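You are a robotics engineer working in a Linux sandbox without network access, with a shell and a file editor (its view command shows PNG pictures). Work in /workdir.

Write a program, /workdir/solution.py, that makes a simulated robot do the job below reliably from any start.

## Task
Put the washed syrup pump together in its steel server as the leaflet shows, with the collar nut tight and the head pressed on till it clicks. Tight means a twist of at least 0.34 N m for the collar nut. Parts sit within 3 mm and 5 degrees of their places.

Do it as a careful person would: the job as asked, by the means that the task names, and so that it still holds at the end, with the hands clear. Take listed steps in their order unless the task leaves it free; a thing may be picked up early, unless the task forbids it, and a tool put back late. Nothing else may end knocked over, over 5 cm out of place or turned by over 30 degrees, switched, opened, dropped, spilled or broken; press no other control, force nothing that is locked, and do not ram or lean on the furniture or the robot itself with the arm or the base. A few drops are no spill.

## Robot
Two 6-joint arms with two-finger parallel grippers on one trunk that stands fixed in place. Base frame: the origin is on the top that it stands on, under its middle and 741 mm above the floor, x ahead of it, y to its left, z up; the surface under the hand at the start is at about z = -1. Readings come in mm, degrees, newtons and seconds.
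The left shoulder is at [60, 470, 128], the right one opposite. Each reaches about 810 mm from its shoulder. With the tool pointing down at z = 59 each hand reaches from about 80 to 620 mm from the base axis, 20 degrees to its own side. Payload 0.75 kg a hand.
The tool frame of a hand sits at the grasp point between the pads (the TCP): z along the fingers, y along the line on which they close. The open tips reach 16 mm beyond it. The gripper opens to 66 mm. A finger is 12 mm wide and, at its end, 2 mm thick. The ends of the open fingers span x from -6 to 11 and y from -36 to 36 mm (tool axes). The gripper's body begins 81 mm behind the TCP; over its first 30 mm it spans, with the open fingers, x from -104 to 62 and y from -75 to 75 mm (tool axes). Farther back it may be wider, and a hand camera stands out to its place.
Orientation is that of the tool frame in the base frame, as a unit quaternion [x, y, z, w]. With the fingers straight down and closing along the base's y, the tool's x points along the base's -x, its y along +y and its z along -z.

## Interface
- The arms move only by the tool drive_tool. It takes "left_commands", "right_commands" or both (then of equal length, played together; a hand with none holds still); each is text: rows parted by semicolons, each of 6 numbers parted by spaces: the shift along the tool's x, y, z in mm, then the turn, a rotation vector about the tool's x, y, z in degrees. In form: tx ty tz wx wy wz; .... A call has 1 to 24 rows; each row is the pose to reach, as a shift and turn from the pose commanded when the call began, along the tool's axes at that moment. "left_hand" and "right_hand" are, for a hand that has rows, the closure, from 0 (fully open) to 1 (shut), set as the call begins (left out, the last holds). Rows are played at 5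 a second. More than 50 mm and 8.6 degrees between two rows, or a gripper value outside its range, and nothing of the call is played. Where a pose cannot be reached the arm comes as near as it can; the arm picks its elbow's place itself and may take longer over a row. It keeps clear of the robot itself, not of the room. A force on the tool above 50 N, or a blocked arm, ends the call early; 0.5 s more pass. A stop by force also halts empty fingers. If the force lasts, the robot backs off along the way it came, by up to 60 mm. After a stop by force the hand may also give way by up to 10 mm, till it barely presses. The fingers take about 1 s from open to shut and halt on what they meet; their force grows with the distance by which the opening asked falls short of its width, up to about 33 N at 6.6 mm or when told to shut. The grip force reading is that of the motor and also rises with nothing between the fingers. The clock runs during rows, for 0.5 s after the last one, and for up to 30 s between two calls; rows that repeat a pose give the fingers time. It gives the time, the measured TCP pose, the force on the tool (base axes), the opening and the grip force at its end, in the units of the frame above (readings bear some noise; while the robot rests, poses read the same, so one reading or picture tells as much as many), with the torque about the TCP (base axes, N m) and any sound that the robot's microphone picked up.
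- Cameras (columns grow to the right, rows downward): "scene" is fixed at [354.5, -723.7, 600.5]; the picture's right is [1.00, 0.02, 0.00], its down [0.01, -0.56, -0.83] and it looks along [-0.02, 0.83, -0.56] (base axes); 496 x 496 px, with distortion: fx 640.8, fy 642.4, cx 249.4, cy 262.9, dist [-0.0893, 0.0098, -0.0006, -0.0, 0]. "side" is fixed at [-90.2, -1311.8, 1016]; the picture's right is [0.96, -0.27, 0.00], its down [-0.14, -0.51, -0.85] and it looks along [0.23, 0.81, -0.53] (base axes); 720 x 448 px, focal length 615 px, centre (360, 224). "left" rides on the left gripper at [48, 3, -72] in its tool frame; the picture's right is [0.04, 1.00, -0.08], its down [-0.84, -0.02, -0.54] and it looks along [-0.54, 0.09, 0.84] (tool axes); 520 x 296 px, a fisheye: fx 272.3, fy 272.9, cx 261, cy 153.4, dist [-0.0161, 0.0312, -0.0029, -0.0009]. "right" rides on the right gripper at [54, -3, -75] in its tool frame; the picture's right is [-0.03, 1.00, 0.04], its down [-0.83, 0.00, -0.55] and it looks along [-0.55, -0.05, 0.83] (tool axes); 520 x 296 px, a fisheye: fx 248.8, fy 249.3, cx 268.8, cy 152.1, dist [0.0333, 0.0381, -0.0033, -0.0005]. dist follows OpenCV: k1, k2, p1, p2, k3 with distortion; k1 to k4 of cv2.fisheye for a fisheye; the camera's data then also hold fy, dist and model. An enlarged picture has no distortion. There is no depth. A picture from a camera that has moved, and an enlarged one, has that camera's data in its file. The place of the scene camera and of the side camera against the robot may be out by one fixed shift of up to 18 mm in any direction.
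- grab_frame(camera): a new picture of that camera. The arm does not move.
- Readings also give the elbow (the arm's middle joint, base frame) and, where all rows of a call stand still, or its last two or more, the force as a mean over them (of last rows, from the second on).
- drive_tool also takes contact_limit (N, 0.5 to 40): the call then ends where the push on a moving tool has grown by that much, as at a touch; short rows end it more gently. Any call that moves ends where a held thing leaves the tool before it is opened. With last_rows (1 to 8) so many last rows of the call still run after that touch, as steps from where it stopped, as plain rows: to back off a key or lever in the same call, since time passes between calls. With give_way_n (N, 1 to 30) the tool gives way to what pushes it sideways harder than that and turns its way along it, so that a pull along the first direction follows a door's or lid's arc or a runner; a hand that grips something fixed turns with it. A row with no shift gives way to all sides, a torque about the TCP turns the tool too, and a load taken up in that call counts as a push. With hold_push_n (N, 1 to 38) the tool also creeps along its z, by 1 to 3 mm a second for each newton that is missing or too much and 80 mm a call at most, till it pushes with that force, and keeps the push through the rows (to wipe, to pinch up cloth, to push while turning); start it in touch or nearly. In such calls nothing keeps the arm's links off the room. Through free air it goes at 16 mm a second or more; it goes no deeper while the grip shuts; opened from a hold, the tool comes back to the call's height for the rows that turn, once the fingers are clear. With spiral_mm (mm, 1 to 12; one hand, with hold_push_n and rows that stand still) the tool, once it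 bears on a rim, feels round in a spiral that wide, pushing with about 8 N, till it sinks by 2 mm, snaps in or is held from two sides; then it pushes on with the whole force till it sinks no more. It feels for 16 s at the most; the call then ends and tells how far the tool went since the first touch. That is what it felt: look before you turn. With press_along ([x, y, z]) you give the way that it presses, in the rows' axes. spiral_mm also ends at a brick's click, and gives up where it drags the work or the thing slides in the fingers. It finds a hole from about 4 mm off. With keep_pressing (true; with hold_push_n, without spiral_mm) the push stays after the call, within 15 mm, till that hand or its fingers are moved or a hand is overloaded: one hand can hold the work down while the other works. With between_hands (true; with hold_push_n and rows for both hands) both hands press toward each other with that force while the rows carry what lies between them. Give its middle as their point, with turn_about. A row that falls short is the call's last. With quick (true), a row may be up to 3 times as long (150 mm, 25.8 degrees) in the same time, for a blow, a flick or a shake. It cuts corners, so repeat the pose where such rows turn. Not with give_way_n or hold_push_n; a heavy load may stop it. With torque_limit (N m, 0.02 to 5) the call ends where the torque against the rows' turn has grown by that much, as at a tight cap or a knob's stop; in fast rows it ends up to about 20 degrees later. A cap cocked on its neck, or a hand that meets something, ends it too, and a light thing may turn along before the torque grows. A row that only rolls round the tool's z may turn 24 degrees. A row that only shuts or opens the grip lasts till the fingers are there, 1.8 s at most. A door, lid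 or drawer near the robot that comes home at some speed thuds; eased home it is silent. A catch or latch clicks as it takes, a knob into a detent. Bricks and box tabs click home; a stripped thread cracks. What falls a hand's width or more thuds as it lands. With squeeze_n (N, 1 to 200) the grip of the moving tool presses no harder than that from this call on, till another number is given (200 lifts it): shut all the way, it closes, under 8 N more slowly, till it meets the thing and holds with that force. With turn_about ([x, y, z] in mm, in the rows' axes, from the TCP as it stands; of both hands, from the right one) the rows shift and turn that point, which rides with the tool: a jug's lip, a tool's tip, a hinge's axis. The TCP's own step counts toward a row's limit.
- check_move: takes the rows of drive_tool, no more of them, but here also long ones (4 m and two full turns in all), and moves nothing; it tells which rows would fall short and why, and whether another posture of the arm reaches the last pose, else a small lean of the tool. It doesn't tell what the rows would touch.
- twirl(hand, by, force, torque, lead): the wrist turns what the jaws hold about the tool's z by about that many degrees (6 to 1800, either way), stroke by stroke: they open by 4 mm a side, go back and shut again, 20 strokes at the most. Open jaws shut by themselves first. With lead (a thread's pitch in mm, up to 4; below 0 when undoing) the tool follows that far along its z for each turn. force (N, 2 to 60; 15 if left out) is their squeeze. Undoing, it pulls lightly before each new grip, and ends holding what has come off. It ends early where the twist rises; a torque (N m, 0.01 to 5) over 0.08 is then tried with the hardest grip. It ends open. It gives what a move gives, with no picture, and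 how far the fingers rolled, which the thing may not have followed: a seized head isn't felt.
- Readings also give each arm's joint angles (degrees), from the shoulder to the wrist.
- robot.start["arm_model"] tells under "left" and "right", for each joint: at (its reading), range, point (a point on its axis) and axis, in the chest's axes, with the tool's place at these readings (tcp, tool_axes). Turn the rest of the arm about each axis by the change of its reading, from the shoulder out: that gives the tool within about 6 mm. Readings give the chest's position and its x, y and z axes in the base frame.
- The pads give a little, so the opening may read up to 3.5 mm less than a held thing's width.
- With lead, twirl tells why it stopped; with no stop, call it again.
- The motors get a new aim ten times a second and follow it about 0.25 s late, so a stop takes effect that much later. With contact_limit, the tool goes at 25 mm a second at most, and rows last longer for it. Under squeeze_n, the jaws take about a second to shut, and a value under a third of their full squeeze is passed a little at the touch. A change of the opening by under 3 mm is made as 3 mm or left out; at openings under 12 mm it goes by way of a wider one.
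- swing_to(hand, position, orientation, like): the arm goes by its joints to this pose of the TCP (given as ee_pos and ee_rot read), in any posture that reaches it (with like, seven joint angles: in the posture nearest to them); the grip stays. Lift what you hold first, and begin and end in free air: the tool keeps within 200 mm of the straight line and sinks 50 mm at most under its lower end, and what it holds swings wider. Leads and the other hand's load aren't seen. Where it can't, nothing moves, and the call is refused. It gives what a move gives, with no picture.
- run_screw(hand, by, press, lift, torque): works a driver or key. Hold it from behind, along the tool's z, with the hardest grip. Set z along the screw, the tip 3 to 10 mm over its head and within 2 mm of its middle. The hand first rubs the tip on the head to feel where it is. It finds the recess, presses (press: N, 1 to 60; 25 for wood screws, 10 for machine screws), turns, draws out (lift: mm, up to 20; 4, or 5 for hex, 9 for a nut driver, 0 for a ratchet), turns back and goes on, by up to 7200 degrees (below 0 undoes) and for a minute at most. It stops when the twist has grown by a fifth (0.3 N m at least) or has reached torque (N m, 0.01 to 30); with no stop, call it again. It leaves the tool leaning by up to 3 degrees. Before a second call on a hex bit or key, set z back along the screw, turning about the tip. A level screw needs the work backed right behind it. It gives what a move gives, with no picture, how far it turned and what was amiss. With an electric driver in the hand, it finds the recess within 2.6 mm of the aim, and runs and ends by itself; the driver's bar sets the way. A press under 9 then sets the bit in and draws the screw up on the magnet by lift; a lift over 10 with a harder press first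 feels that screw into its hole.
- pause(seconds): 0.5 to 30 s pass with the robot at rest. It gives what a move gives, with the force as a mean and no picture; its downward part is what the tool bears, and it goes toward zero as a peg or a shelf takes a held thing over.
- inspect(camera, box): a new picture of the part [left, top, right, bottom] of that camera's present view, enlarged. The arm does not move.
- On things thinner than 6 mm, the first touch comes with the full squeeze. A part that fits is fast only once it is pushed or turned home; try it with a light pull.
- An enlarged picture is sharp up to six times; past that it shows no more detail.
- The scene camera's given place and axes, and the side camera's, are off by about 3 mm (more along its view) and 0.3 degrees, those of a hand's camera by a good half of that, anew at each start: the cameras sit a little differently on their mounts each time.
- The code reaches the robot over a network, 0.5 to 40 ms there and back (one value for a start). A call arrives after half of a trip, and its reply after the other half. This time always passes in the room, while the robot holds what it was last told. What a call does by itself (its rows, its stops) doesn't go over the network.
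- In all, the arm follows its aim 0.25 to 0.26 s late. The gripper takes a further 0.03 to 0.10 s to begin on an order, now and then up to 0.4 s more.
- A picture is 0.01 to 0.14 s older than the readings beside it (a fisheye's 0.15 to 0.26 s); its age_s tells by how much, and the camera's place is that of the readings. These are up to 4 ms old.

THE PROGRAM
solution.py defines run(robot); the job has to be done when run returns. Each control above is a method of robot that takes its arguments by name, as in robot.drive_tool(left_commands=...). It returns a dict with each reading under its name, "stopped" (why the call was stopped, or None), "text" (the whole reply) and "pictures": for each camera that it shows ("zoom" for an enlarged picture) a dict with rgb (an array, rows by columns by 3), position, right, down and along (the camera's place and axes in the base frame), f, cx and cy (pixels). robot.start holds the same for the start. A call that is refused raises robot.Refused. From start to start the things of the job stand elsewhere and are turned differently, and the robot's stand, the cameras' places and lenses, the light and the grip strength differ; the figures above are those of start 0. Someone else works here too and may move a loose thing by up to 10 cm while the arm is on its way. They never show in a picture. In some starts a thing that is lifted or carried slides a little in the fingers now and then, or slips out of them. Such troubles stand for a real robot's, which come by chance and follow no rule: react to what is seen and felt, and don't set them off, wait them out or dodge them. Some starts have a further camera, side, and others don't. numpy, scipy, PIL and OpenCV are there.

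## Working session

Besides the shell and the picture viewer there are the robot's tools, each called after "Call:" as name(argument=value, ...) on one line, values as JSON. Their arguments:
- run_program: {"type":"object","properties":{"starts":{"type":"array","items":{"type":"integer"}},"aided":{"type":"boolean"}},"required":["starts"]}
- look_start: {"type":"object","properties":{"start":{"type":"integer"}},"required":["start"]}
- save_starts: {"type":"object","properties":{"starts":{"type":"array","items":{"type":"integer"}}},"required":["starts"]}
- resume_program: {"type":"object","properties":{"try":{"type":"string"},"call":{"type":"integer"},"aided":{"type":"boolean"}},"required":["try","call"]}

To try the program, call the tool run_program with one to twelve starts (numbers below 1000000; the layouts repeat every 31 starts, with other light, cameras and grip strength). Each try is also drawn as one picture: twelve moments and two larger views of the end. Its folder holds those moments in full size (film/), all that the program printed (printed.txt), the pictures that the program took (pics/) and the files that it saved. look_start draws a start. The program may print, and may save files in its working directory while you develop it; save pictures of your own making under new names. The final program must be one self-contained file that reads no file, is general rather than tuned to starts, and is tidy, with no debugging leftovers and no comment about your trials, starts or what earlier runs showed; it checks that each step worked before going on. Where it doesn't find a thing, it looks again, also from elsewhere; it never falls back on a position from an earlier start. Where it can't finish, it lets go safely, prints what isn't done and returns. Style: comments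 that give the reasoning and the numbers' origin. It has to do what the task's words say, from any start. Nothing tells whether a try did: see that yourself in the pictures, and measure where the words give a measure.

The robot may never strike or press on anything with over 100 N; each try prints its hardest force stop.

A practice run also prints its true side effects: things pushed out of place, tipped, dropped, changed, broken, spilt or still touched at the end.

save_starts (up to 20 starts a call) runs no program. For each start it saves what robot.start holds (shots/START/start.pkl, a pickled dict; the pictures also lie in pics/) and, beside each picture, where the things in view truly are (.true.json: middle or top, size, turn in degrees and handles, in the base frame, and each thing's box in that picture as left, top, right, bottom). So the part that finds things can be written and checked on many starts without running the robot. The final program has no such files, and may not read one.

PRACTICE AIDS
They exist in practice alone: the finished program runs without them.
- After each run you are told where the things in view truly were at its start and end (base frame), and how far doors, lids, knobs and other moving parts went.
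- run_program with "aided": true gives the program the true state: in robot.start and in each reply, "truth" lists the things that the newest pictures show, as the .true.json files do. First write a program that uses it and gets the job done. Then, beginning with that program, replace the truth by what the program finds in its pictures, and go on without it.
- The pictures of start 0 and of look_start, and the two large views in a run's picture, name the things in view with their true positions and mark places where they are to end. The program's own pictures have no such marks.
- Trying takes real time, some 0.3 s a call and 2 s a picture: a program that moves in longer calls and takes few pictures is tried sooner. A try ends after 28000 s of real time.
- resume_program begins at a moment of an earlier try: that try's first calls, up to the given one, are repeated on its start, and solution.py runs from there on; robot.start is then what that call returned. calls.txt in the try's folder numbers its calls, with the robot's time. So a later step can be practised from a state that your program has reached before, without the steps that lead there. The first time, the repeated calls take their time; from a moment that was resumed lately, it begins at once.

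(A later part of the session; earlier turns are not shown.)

Call:
run_program(starts=[189,224,226,227,230,217,231,233,235], aided=true)

```text
start 189: the program ran to its end; ended at 1103 s after 771 calls; force stops 0; side effects: none; picture: runs/047_start189/film.png
truly, at the start (base frame, mm): syrup server middle [407.0, -51.0, 44.0], turned -80.0 degrees; server lid middle [373.0, 96.0, 10.0], turned -76.0 degrees; pump cylinder middle [353.0, -237.0, 45.0], turned -154.0 degrees; valve ball middle [539.0, -107.0, 1.0], turned 84.0 degrees; pump spring middle [445.0, 238.0, 16.0], turned 17.0 degrees; pump plunger middle [235.0, -153.0, 46.0], turned 123.0 degrees; portion ring middle [422.0, -210.0, 1.0], turned -88.0 degrees; valve ball middle [290.0, -244.0, 1.0], turned 97.0 degrees; collar nut middle [175.0, -18.0, 6.0], turned 17.0 degrees; pump head middle [115.0, -205.0, 9.0], turned -51.0 degrees; ball rest middle [290.0, -85.0, -2.0], turned 110.0 degrees; scrap tray middle [302.0, -449.0, 6.0], turned -112.0 degrees; letter tile middle [322.0, 276.0, 2.0], turned -111.0 degrees; letter tile middle [210.0, 273.0, 2.0], turned -109.0 degrees; letter tile middle [424.0, 310.0, 2.0], turned 53.0 degrees; letter tile middle [373.0, 364.0, 2.0], turned -109.0 degrees
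truly, at the end (base frame, mm): syrup server middle [407.0, -51.0, 44.0], turned -80.0 degrees; server lid middle [407.0, -51.0, 101.0], turned -80.0 degrees; pump cylinder middle [407.0, -51.0, 74.0], turned -143.0 degrees; valve ball middle [407.0, -51.0, 174.0], turned 38.0 degrees; pump spring middle [406.0, -51.0, 57.0], turned -11.0 degrees; pump plunger middle [407.0, -51.0, 131.0], turned 111.0 degrees; portion ring middle [408.0, -51.0, 136.0], turned -87.0 degrees; valve ball middle [407.0, -51.0, 35.0], turned 77.0 degrees; collar nut middle [407.0, -51.0, 118.0], turned 92.0 degrees; pump head middle [412.0, -75.0, 183.0], turned 10.0 degrees; scrap tray middle [302.0, -449.0, 6.0], turned -112.0 degrees; letter board middle [383.0, 674.0, 3.0], turned -103.0 degrees; letter tile middle [295.0, 424.0, 2.0], turned -77.0 degrees; letter tile middle [410.0, 421.0, 2.0], turned -66.0 degrees; letter tile middle [209.0, 368.0, 2.0], turned -20.0 degrees; letter tile middle [373.0, 364.0, 2.0], turned -109.0 degrees
DONE calls 766 cpu 170 z 88.0 off [1.45 0.44] tilt 1.2 yaw -0.1

start 224: the program ran to its end; ended at 1403 s after 969 calls; force stops 0; side effects: none; picture: runs/047_start224/film.png
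truly, at the start (base frame, mm): syrup server middle [455.0, -27.0, 40.0], turned 98.0 degrees; server lid middle [509.0, 223.0, 6.0], turned 3.0 degrees; pump cylinder middle [242.0, 12.0, 41.0], turned 86.0 degrees; valve ball middle [150.0, -122.0, -3.0], turned -43.0 degrees; pump spring middle [361.0, 166.0, 13.0], turned 149.0 degrees; pump plunger middle [319.0, -352.0, 42.0], turned 157.0 degrees; portion ring middle [469.0, -343.0, -2.0], turned 4.0 degrees; valve ball middle [430.0, -160.0, -3.0], turned -134.0 degrees; collar nut middle [307.0, -79.0, 2.0], turned -79.0 degrees; pump head middle [342.0, -182.0, 6.0], turned 161.0 degrees; ball rest middle [221.0, -77.0, -5.0], turned -112.0 degrees; letter tile middle [309.0, 217.0, -2.0], turned -87.0 degrees; letter tile middle [170.0, 265.0, -2.0], turned -130.0 degrees; letter tile middle [377.0, 336.0, -2.0], turned 4.0 degrees; leaflet middle [646.0, -133.0, 133.0], turned -88.0 degrees; letter tile middle [265.0, 339.0, -2.0], turned -108.0 degrees
truly, at the end (base frame, mm): syrup server middle [455.0, -27.0, 40.0], turned 98.0 degrees; server lid middle [456.0, -27.0, 96.0], turned -82.0 degrees; pump cylinder middle [455.0, -27.0, 70.0], turned 68.0 degrees; valve ball middle [456.0, -27.0, 168.0], turned -101.0 degrees; pump spring middle [456.0, -26.0, 53.0], turned 133.0 degrees; pump plunger middle [456.0, -27.0, 126.0], turned -176.0 degrees; portion ring middle [456.0, -26.0, 131.0], turned 140.0 degrees; valve ball middle [455.0, -27.0, 31.0], turned -172.0 degrees; collar nut middle [456.0, -27.0, 113.0], turned -33.0 degrees; pump head middle [480.0, -24.0, 178.0], turned 98.0 degrees; letter board middle [344.0, 641.0, 0.0], turned -97.0 degrees; scrap tray middle [263.0, -469.0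, 2.0], turned -116.0 degrees; leaflet middle [519.0, -603.0, 133.0], turned -91.0 degrees; letter tile middle [272.0, 411.0, -2.0], turned -120.0 degrees; letter tile middle [352.0, 406.0, -2.0], turned -71.0 degrees; letter tile middle [265.0, 339.0, -2.0], turned -108.0 degrees
#407 None TROUBLE the nut is not where it was
DONE calls 964 cpu 245 z 88.0 off [1.04 0.82] tilt 0.2 yaw -0.2

start 226: the program ran to its end; ended at 1170 s after 824 calls; force stops 0; side effects: none; picture: runs/047_start226/film.png
truly, at the start (base frame, mm): syrup server middle [404.0, -166.0, 41.0], turned 116.0 degrees; server lid middle [348.0, 72.0, 8.0], turned 87.0 degrees; pump cylinder middle [388.0, -61.0, 42.0], turned 29.0 degrees; valve ball middle [494.0, 17.0, 0.0], turned 125.0 degrees; pump spring middle [296.0, -32.0, 15.0], turned -83.0 degrees; pump plunger middle [475.0, 165.0, 43.0], turned 90.0 degrees; portion ring middle [155.0, -242.0, 1.0], turned -99.0 degrees; valve ball middle [164.0, 121.0, 0.0], turned 164.0 degrees; collar nut middle [109.0, -46.0, 5.0], turned 113.0 degrees; pump head middle [286.0, -286.0, 8.0], turned -104.0 degrees; letter tile middle [393.0, 442.0, 1.0], turned -101.0 degrees; letter tile middle [322.0, 395.0, 1.0], turned -77.0 degrees; letter tile middle [465.0, 378.0, 1.0], turned -144.0 degrees; letter tile middle [393.0, 329.0, 1.0], turned -27.0 degrees; scrap tray middle [216.0, -396.0, 4.0], turned -84.0 degrees; letter board middle [395.0, 645.0, 2.0], turned -94.0 degrees
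truly, at the end (base frame, mm): syrup server middle [413.0, -153.0, 41.0], turned 77.0 degrees; server lid middle [413.0, -153.0, 95.0], turned -13.0 degrees; pump cylinder middle [413.0, -153.0, 70.0], turned -48.0 degrees; valve ball middle [413.0, -153.0, 164.0], turned 118.0 degrees; pump spring middle [414.0, -153.0, 54.0], turned -101.0 degrees; pump plunger middle [413.0, -153.0, 124.0], turned 7.0 degrees; portion ring middle [413.0, -153.0, 128.0], turned -124.0 degrees; valve ball middle [413.0, -153.0, 33.0], turned 3.0 degrees; collar nut middle [413.0, -153.0, 111.0], turned 1.0 degrees; pump head middle [390.0, -148.0, 174.0], turned -103.0 degrees; leaflet middle [516.0, -579.0, 117.0], turned -108.0 degrees; letter board middle [395.0, 645.0, 2.0], turned -94.0 degrees; letter tile middle [213.0, 445.0, 1.0], turned -41.0 degrees; letter tile middle [393.0, 442.0, 1.0], turned -101.0 degrees; letter tile middle [322.0, 395.0, 1.0], turned -77.0 degrees; scrap tray middle [216.0, -396.0, 4.0], turned -84.0 degrees
DONE calls 819 cpu 191 z 88.1 off [0.73 0.74] tilt 0.2 yaw 0.4

start 227: the program ran to its end; ended at 1134 s after 757 calls; force stops 0; side effects: none; picture: runs/047_start227/film.png
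truly, at the start (base frame, mm): syrup server middle [389.0, -122.0, 48.0], turned 111.0 degrees; server lid middle [299.0, 75.0, 14.0], turned 7.0 degrees; pump cylinder middle [463.0, -6.0, 49.0], turned -97.0 degrees; valve ball middle [504.0, -53.0, 6.0], turned -90.0 degrees; pump spring middle [518.0, 106.0, 21.0], turned -102.0 degrees; pump plunger middle [235.0, -181.0, 50.0], turned 107.0 degrees; portion ring middle [454.0, -345.0, 6.0], turned -2.0 degrees; valve ball middle [494.0, 71.0, 6.0], turned -45.0 degrees; collar nut middle [423.0, -241.0, 11.0], turned -9.0 degrees; pump head middle [249.0, -286.0, 14.0], turned -12.0 degrees; scrap tray middle [298.0, -407.0, 10.0], turned -143.0 degrees; ball rest middle [268.0, -87.0, 3.0], turned -83.0 degrees; letter tile middle [348.0, 227.0, 6.0], turned -52.0 degrees; letter tile middle [278.0, 259.0, 6.0], turned -108.0 degrees; leaflet middle [539.0, -573.0, 125.0], turned -80.0 degrees; letter tile middle [180.0, 320.0, 6.0], turned 13.0 degrees
truly, at the end (base frame, mm): syrup server middle [389.0, -122.0, 48.0], turned 111.0 degrees; server lid middle [389.0, -122.0, 104.0], turned 21.0 degrees; pump cylinder middle [389.0, -122.0, 78.0], turned -97.0 degrees; valve ball middle [389.0, -122.0, 176.0], turned 175.0 degrees; pump spring middle [388.0, -120.0, 61.0], turned -175.0 degrees; pump plunger middle [389.0, -122.0, 134.0], turned 95.0 degrees; portion ring middle [389.0, -121.0, 139.0], turned 119.0 degrees; collar nut middle [389.0, -122.0, 121.0], turned 141.0 degrees; pump head middle [366.0, -131.0, 186.0], turned -68.0 degrees; letter board middle [292.0, 645.0, 8.0], turned -73.0 degrees; scrap tray middle [298.0, -407.0, 10.0], turned -143.0 degrees; leaflet middle [539.0, -573.0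, 125.0], turned -80.0 degrees; letter tile middle [344.0, 418.0, 6.0], turned -62.0 degrees; letter tile middle [181.0, 406.0, 6.0], turned -77.0 degrees; letter tile middle [428.0, 447.0, 6.0], turned -112.0 degrees; letter tile middle [285.0, 348.0, 6.0], turned -39.0 degrees
DONE calls 752 cpu 191 z 88.2 off [0.19 0.3 ] tilt 0.6 yaw 0.4

start 230: the program ran to its end; ended at 1912 s after 1297 calls; force stops 1, the hardest at 64 N; side effects: spigot leaflet was pushed out of place; picture: runs/047_start230/film.png
truly, at the start (base frame, mm): syrup server middle [441.0, -12.0, 41.0], turned 146.0 degrees; server lid middle [385.0, 259.0, 7.0], turned -75.0 degrees; pump cylinder middle [446.0, 159.0, 42.0], turned -161.0 degrees; valve ball middle [323.0, -10.0, -1.0], turned -49.0 degrees; pump spring middle [502.0, 256.0, 14.0], turned 173.0 degrees; pump plunger middle [306.0, -43.0, 43.0], turned -41.0 degrees; portion ring middle [447.0, -202.0, -1.0], turned -106.0 degrees; valve ball middle [190.0, 39.0, -1.0], turned -28.0 degrees; collar nut middle [389.0, -188.0, 4.0], turned 149.0 degrees; pump head middle [304.0, -191.0, 7.0], turned -7.0 degrees; ball rest middle [269.0, 30.0, -3.0], turned -86.0 degrees; scrap tray middle [223.0, -352.0, 4.0], turned -64.0 degrees; letter tile middle [222.0, 365.0, 0.0], turned -105.0 degrees; letter tile middle [318.0, 394.0, 0.0], turned -76.0 degrees; leaflet middle [687.0, 132.0, 130.0], turned -82.0 degrees; letter tile middle [378.0, 451.0, 0.0], turned 8.0 degrees
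truly, at the end (base frame, mm): syrup server middle [431.0, 137.0, 41.0], turned -2.0 degrees; server lid middle [431.0, 137.0, 96.0], turned 88.0 degrees; pump cylinder middle [431.0, 136.0, 70.0], turned 88.0 degrees; pump spring middle [432.0, 137.0, 54.0], turned 18.0 degrees; pump plunger middle [431.0, 136.0, 125.0], turned -173.0 degrees; portion ring middle [431.0, 136.0, 130.0], turned 132.0 degrees; valve ball middle [431.0, 136.0, 32.0], turned 73.0 degrees; collar nut middle [431.0, 137.0, 112.0], turned 30.0 degrees; pump head middle [430.0, 113.0, 176.0], turned -2.0 degrees; letter tile middle [250.0, 539.0, 0.0], turned -118.0 degrees; letter tile middle [307.0, 486.0, 0.0], turned -106.0 degrees; letter tile middle [189.0, 498.0, 0.0], turned 24.0 degrees; letter tile middle [378.0, 451.0, 0.0], turned 8.0 degrees; letter tile middle [318.0, 394.0, 0.0], turned -76.0 degrees; letter tile middle [222.0, 365.0, 0.0], turned -105.0 degrees; leaflet middle [577.0, -498.0, 132.0], turned -18.0 degrees
#886 None TROUBLE stopped in row 22 (right hand): the arm was blocked; the commanded pose is now the measure
#900 None TROUBLE stopped in row 19 (right hand): the arm was blocked; the commanded pose is now the measure
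#910 None TROUBLE stopped in row 11 (right hand): the arm was blocked (forearm on something outside); the co
#921 None TROUBLE stopped in row 4 (right hand): the force on the tool passed its limit at 64 N (the reading
DONE calls 1292 cpu 471 z 88.4 off [-1.31 -0.44] tilt 0.2 yaw -0.2

start 217: the program ran to its end; ended at 1079 s after 716 calls; force stops 0; side effects: none; picture: runs/047_start217/film.png
truly, at the start (base frame, mm): syrup server middle [210.0, -220.0, 48.0], turned 171.0 degrees; server lid middle [376.0, 213.0, 14.0], turned 129.0 degrees; pump cylinder middle [425.0, -15.0, 49.0], turned 98.0 degrees; valve ball middle [278.0, 126.0, 6.0], turned 143.0 degrees; pump spring middle [514.0, 163.0, 21.0], turned 98.0 degrees; pump plunger middle [325.0, 95.0, 50.0], turned 1.0 degrees; portion ring middle [374.0, -103.0, 6.0], turned -32.0 degrees; valve ball middle [211.0, -37.0, 6.0], turned 92.0 degrees; collar nut middle [409.0, -187.0, 10.0], turned -19.0 degrees; pump head middle [151.0, 29.0, 14.0], turned -66.0 degrees; ball rest middle [291.0, -3.0, 3.0], turned -94.0 degrees; scrap tray middle [334.0, -402.0, 9.0], turned -107.0 degrees; leaflet middle [597.0, -492.0, 123.0], turned -119.0 degrees; leaflet middle [652.0, 49.0, 123.0], turned -87.0 degrees; letter tile middle [293.0, 342.0, 6.0], turned -58.0 degrees; letter tile middle [206.0, 345.0, 6.0], turned -100.0 degrees
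truly, at the end (base frame, mm): syrup server middle [210.0, -218.0, 48.0], turned 170.0 degrees; server lid middle [210.0, -218.0, 104.0], turned 80.0 degrees; pump cylinder middle [210.0, -218.0, 78.0], turned 102.0 degrees; valve ball middle [210.0, -218.0, 176.0], turned 124.0 degrees; pump spring middle [211.0, -220.0, 61.0], turned 61.0 degrees; pump plunger middle [210.0, -218.0, 134.0], turned -8.0 degrees; portion ring middle [211.0, -218.0, 139.0], turned -22.0 degrees; valve ball middle [210.0, -218.0, 40.0], turned 112.0 degrees; collar nut middle [210.0, -218.0, 121.0], turned 117.0 degrees; pump head middle [206.0, -242.0, 186.0], turned -10.0 degrees; letter tile middle [204.0, 481.0, 6.0], turned -95.0 degrees; letter tile middle [342.0, 465.0, 6.0], turned -128.0 degrees; letter board middle [338.0, 704.0, 8.0], turned -87.0 degrees; letter tile middle [416.0, 483.0, 6.0], turned -83.0 degrees; letter tile middle [222.0, 407.0, 6.0], turned -1.0 degrees; scrap tray middle [334.0, -402.0, 9.0], turned -107.0 degrees
#651 None TROUBLE the head is not where it was
DONE calls 711 cpu 225 z 88.1 off [ 0.45 -0.98] tilt 0.5 yaw -0.1

start 231: the program ran to its end; ended at 993 s after 676 calls; force stops 0; side effects: none; picture: runs/047_start231/film.png
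truly, at the start (base frame, mm): 
truly, at the end (base frame, mm): syrup server middle [413.0, 58.0, 44.0], turned 79.0 degrees; server lid middle [412.0, 57.0, 98.0], turned -11.0 degrees; pump cylinder middle [412.0, 58.0, 73.0], turned 122.0 degrees; valve ball middle [412.0, 58.0, 36.0], turned -175.0 degrees; pump spring middle [413.0, 59.0, 57.0], turned 121.0 degrees; pump plunger middle [413.0, 57.0, 127.0], turned 146.0 degrees; portion ring middle [413.0, 57.0, 131.0], turned -175.0 degrees; valve ball middle [413.0, 57.0, 168.0], turned -81.0 degrees; collar nut middle [412.0, 57.0, 114.0], turned -135.0 degrees; pump head middle [390.0, 62.0, 178.0], turned -102.0 degrees; letter tile middle [266.0, 567.0, 4.0], turned -107.0 degrees; letter tile middle [279.0, 498.0, 4.0], turned -1.0 degrees; letter tile middle [347.0, 528.0, 4.0], turned -55.0 degrees; letter tile middle [225.0, 439.0, 4.0], turned -47.0 degrees; letter tile middle [442.0, 576.0, 4.0], turned -90.0 degrees; letter tile middle [330.0, 405.0, 4.0], turned -101.0 degrees
DONE calls 671 cpu 155 z 88.7 off [-0.7  -1.03] tilt 0.5 yaw -0.6

start 233: the program ran to its end; ended at 1035 s after 711 calls; force stops 0; side effects: none; picture: runs/047_start233/film.png
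truly, at the start (base frame, mm): syrup server middle [393.0, 35.0, 45.0], turned 13.0 degrees; server lid middle [320.0, 347.0, 12.0], turned 25.0 degrees; pump cylinder middle [210.0, 317.0, 46.0], turned 134.0 degrees; valve ball middle [348.0, 195.0, 3.0], turned 152.0 degrees; pump spring middle [308.0, 191.0, 18.0], turned 129.0 degrees; pump plunger middle [480.0, 174.0, 47.0], turned 109.0 degrees; portion ring middle [148.0, 94.0, 4.0], turned -136.0 degrees; valve ball middle [538.0, 325.0, 3.0], turned -118.0 degrees; collar nut middle [304.0, -53.0, 8.0], turned 29.0 degrees; pump head middle [468.0, -123.0, 12.0], turned 80.0 degrees; ball rest middle [242.0, 109.0, 1.0], turned -87.0 degrees; scrap tray middle [271.0, -264.0, 7.0], turned -92.0 degrees; letter tile middle [221.0, 430.0, 4.0], turned -52.0 degrees; letter tile middle [289.0, 491.0, 4.0], turned -101.0 degrees; letter tile middle [377.0, 494.0, 4.0], turned 50.0 degrees; letter tile middle [184.0, 520.0, 4.0], turned 51.0 degrees
truly, at the end (base frame, mm): syrup server middle [393.0, 35.0, 45.0], turned 12.0 degrees; server lid middle [394.0, 35.0, 100.0], turned 12.0 degrees; pump cylinder middle [394.0, 35.0, 74.0], turned 133.0 degrees; pump spring middle [395.0, 35.0, 58.0], turned 134.0 degrees; pump plunger middle [394.0, 35.0, 129.0], turned 96.0 degrees; portion ring middle [394.0, 35.0, 134.0], turned -111.0 degrees; valve ball middle [394.0, 35.0, 170.0], turned 171.0 degrees; collar nut middle [394.0, 35.0, 116.0], turned 138.0 degrees; pump head middle [417.0, 40.0, 180.0], turned 102.0 degrees; letter tile middle [281.0, 564.0, 4.0], turned -70.0 degrees; letter tile middle [324.0, 626.0, 4.0], turned -91.0 degrees; letter tile middle [289.0, 491.0, 4.0], turned -101.0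 degrees; letter tile middle [219.0, 625.0, 4.0], turned -89.0 degrees; letter tile middle [184.0, 520.0, 4.0], turned 51.0 degrees; letter tile middle [377.0, 494.0, 4.0], turned 50.0 degrees; letter tile middle [221.0, 430.0, 4.0], turned -52.0 degrees
#672 None TROUBLE the head does not sit right
DONE calls 706 cpu 159 z 87.6 off [ 1.14 -1.46] tilt 0.0 yaw -0.2

start 235: the program ran to its end; ended at 1102 s after 781 calls; force stops 0; side effects: none; picture: runs/047_start235/film.png
truly, at the start (base frame, mm): syrup server middle [380.0, 103.0, 45.0], turned -93.0 degrees; server lid middle [152.0, 102.0, 12.0], turned -176.0 degrees; pump cylinder middle [531.0, 108.0, 46.0], turned -147.0 degrees; valve ball middle [305.0, 335.0, 4.0], turned -56.0 degrees; pump spring middle [255.0, 181.0, 18.0], turned 114.0 degrees; pump plunger middle [323.0, 254.0, 47.0], turned 75.0 degrees; portion ring middle [461.0, 0.0, 4.0], turned 46.0 degrees; valve ball middle [332.0, -88.0, 4.0], turned -141.0 degrees; collar nut middle [484.0, 61.0, 8.0], turned -6.0 degrees; pump head middle [254.0, 6.0, 12.0], turned 87.0 degrees; ball rest middle [272.0, 88.0, 2.0], turned -91.0 degrees; letter tile middle [371.0, 403.0, 4.0], turned -110.0 degrees; letter tile middle [413.0, 496.0, 4.0], turned -17.0 degrees; letter tile middle [251.0, 461.0, 4.0], turned -96.0 degrees; letter tile middle [488.0, 496.0, 4.0], turned -87.0 degrees; scrap tray middle [302.0, -304.0, 9.0], turned -100.0 degrees
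truly, at the end (base frame, mm): syrup server middle [373.0, 150.0, 45.0], turned -95.0 degrees; server lid middle [373.0, 150.0, 100.0], turned 175.0 degrees; pump cylinder middle [373.0, 150.0, 74.0], turned -154.0 degrees; valve ball middle [373.0, 150.0, 170.0], turned -72.0 degrees; pump spring middle [372.0, 149.0, 58.0], turned 98.0 degrees; pump plunger middle [373.0, 150.0, 128.0], turned 97.0 degrees; portion ring middle [373.0, 150.0, 133.0], turned 31.0 degrees; valve ball middle [373.0, 150.0, 37.0], turned -8.0 degrees; collar nut middle [373.0, 150.0, 116.0], turned -150.0 degrees; pump head middle [396.0, 148.0, 179.0], turned 86.0 degrees; letter tile middle [274.0, 525.0, 4.0], turned 1.0 degrees; letter tile middle [235.0, 615.0, 4.0], turned -148.0 degrees; letter tile middle [346.0, 547.0, 4.0], turned -145.0 degrees; letter tile middle [251.0, 461.0, 4.0], turned -96.0 degrees; letter tile middle [430.0, 585.0, 4.0], turned -78.0 degrees; letter tile middle [413.0, 496.0, 4.0], turned -17.0 degrees
DONE calls 776 cpu 249 z 87.9 off [-1.11 -0.74] tilt 0.3 yaw 0.7
```

```bash
cd /workdir && ls && ls runs/047_start230 | head -50 && tail -80 runs/047_start230/dev.txt
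```

```text
__pycache__
build.py
core.py
devtail.py
dv.py
e1.py
e10.py
e11.py
e12.py
e13.py
e14.py
e15.py
e16.py
e2.py
e3.py
e4.py
e5.py
e6.py
e7.py
e8.py
e9.py
ed.py
full.py
geo.pkl
geo0.py
lib0.py
m.png
m0.png
m10.png
m2.png
m3.png
mock.py
mon.sh
mon.txt
mont.py
old_devtail.py
old_p7.py
pics
plot.py
poses.pkl
replay.py
rp.py
runs
sh.py
shots
solution.py
src
src_v1
src_v2
src_v3
src_v4
src_v5
src_v6
src_v7
src_v8
start0
t1.py
t10.py
t11.py
t12.py
t13.py
t14.py
t15.py
t16.py
t17.py
t18.py
t19.py
t2.py
t20.py
t21.py
t22.py
t23.py
t24.py
t25.py
t26.py
t27.py
t28.py
t29.py
t3.py
t30.py
t31.py
t32.py
t33.py
t34.py
t35.py
t36.py
t37.py
t38.py
t39.py
t4.py
t40.py
t41.py
t42.py
t43.py
t44.py
t45.py
t46.py
t47.py
t48.py
t49.py
t5.py
t50.py
t51.py
t52.sh
t53.py
t54.py
t55.py
t56.py
t57.py
t58.py
t59.py
t6.py
t60.py
t61.py
t62.py
t63.py
t64.py
t65.py
t7.py
t8.py
t9.py
tt.py
tune.py
calls.txt
ck_cylinder.pkl
ck_head.pkl
ck_inletball.pkl
ck_lid.pkl
ck_nut.pkl
ck_outletball.pkl
ck_plunger.pkl
ck_ring.pkl
ck_spring.pkl
dev.txt
film
film.png
log.pkl
pics
printed.txt
relief.png
solution.py
v0006.jpg
v0007.jpg
v0008.jpg
v0009.jpg
v0010.jpg
v0011.jpg
v0012.jpg
v0013.jpg
v0014.jpg
v0019.jpg
v0029.jpg
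v0039.jpg
v0058.jpg
v0060.jpg
v0062.jpg
v0093.jpg
v0099.jpg
v0101.jpg
v0109.jpg
v0113.jpg
v0114.jpg
v0115.jpg
v0119.jpg
v0128.jpg
v0137.jpg
v0146.jpg
v0157.jpg
v0166.jpg
v0167.jpg
v0173.jpg
v0175.jpg
v0185.jpg
#1123 set_down ring  cpu9
#1123 direct ring ('left', -76, 5, 0) 
  #1133 l rin:98/120/1.4
  #1135 l rin:98/120/1.0
  #1137 l rin:99/120/0.7
  #1143 l rin:91/110/0.4
#1143 take ring left open 28.0 lean/twist [  4.9 -79.5] mid [3.72 0.11 9.96] 
#1143 fetch ring  cpu30
  #1147 l rin:88/109/0.4
  #1148 l hea:86/179/0.4 rin:92/109/0.8 plu:79/99/1.0 nut:92/49/1.3
  #1149 l rin:91/109/0.3 plu:91/97/2.5 nut:91/53/2.7
#1149 check_mouth ring off [10.26  1.39 19.07] tilt 0.8 lean 5.4 mid [ 3.6   0.12 10.19] 
  #1152 l rin:93/109/0.3 plu:95/55/0.8
#1152 check_mouth ring off [-0.42 -0.79  5.52] tilt 0.3 lean 5.4 mid [ 3.63  0.11 10.12] 
  #1155 l rin:93/109/0.2 plu:88/56/1.2
#1155 check_mouth ring off [-0.22  0.04  3.76] tilt 0.1 lean 5.5 mid [ 3.64  0.11 10.07] 
#1157 press firm False miss [ 0.66  0.26  0.26 -0.01 -0.04  0.14] F [5.6, -4.8, 2.4] 
  #1158 l rin:91/109/0.0 plu:92/60/1.8
#1158 check_mouth ring off [-0.1   0.59 -4.91] tilt 0.1 lean 5.4 mid [ 3.66  0.11 10.08] 
#1158 enter ring  
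#1175 press firm False miss [-0.06 -0.49 -0.79 -0.11 -0.02 -0.04] F [-1.2, 0.7, 2.4] 
#1178 seat ring  
  #1179 l hea:87/177/0.3 plu:77/95/0.9 rin:91/89/1.5 ser:96/53/1.1 nut:98/50/0.9
  #1180 l plu:87/92/2.7 rin:96/89/1.7 nut:81/67/0.9
#1180 measure ring True z 22.6 off [-0.77 -0.22] tilt 0.4 yaw -28.8 
#1180 check_seat ring z 22.4 off [0. 0.] tilt 0.0 yaw 0.0 seated True TRUE [([431.0, 137.0, 130.0], 132.0, 0, [123.0, 136.0])] 
CK outletball call 1180
#1180 direct outlet ball ('left', -46, 0, 0) 
  #1185 l out:83/64/1.2
  #1187 l out:92/64/0.5
  #1189 l out:91/64/1.0
  #1200 l out:100/63/0.5
#1200 take outlet ball left open 11.2 lean/twist [-1.9 46.4] mid [ 2.85  0.09 10.93] 
#1200 fetch outlet ball  cpu12
  #1204 l out:98/63/0.1
  #1205 l hea:85/179/0.5 plu:81/98/0.6 rin:83/84/0.8 nut:95/58/1.6 ser:98/40/1.6
  #1206 l plu:81/100/2.5 rin:93/85/0.8 nut:88/43/1.0 out:95/63/0.5
#1206 check_mouth outlet ball off [11.57 -0.03 23.53] tilt 0.1 lean -1.8 mid [ 2.84  0.11 10.86] 
  #1209 l rin:97/69/0.6 plu:88/48/2.9 out:100/63/0.1
#1209 check_mouth outlet ball off [-0.59 -0.2   4.5 ] tilt 0.1 lean -1.9 mid [ 2.86  0.11 10.88] 
  #1210 l rin:96/70/0.5 plu:85/48/1.2 out:98/63/0.1
#1210 check_mouth outlet ball off [-0.62 -0.2   4.52] tilt 0.1 lean -1.9 mid [ 2.85  0.11 10.86] 
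#1210 enter outlet ball  
#1213 press firm False miss [-0.08 -0.87  0.66 -0.09 -0.12 -0.01] F [5.2, -4.6, 2.3] 
#1216 seat outlet ball  
  #1220 l plu:86/56/0.3 nut:100/47/0.9 out:100/96/0.1
#1220 measure outlet ball True z 87.4 off [0.09 0.2 ] tilt 0.2 yaw 6.9 
#1220 check_seat outlet ball z 87.4 off [0.09 0.2 ] tilt 0.2 yaw 6.9 seated True TRUE [([431.0, 137.0, 167.0], -42.0, 3, [160.0, 173.0]), ([431.0, 137.0, 32.0], 72.0, 127, [22.0, 42.0])] 
CK head call 1220
#1220 direct head ('left', -69, 32, 0) 
  #1227 l hea:95/168/1.2
  #1229 l hea:96/165/0.6
  #1237 l hea:94/142/0.4
#1237 take head left open 42.6 lean/twist [ 31.7 -27.5] mid [ 2.25  0.09 10.54] 
#1237 fetch head  
  #1240 l hea:93/142/0.2
  #1241 l hea:88/142/1.0 plu:86/90/0.4 rin:87/47/0.9
  #1242 l hea:92/142/0.4 plu:61/89/1.0 rin:91/78/1.7
#1242 check_mouth head off [-17.22 -45.99  17.91] tilt 0.4 lean 31.7 mid [ 2.26  0.09 10.49] 
  #1246 l hea:94/142/0.5 rin:88/42/0.3 plu:79/29/1.6
#1246 check_mouth head off [0.6  0.93 4.3 ] tilt 0.2 lean 31.6 mid [ 2.27  0.1  10.42] 
  #1255 l hea:94/142/0.4 rin:87/47/0.9 plu:81/26/0.7
#1255 check_mouth head off [ 0.09 -1.39  1.29] tilt 0.3 lean 31.7 mid [ 2.3   0.1  10.41] 
  #1260 l hea:93/142/0.3 rin:88/42/0.7 plu:72/29/0.8
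#1260 check_mouth head off [0.41 0.29 3.13] tilt 0.2 lean 31.7 mid [ 2.28  0.1  10.44] 
#1266 press firm False miss [ 0.85 -1.12 -0.69 -0.71 -0.63  0.19] F [1.5, -1.9, 8.9] 
  #1267 l hea:94/142/0.3 rin:81/54/2.4 plu:57/21/0.7
#1267 check_mouth head off [ 1.18  0.14 -5.92] tilt 0.8 lean 31.8 mid [ 2.28  0.11 10.49] 
#1267 enter head  
#1279 heard snap stopped 
#1279 press firm False miss [ 0.03 -0.35  4.52 -0.57 -0.67  0.31] F [-4.2, 2.6, 25.4] 
  #1281 l hea:94/142/0.5
  #1282 l hea:85/142/0.7 rin:91/65/0.9
#1286 seat head  
  #1287 l hea:93/112/0.4
  #1288 l hea:90/144/1.6
  #1292 l hea:95/173/1.2 ser:98/115/1.9 nut:94/105/0.3 rin:92/93/1.6 plu:0/0/0.0! lid:0/0/0.0! cyl:0/0/0.0!
#1292 overview  
#1292 measure head True z 88.4 off [-1.31 -0.44] tilt 0.2 yaw -0.2 
#1292 check_seat head z 88.4 off [-1.31 -0.44] tilt 0.2 yaw -0.2 seated True TRUE [([430.0, 113.0, 176.0], -2.0, 0, [161.0, 190.0])] 
```

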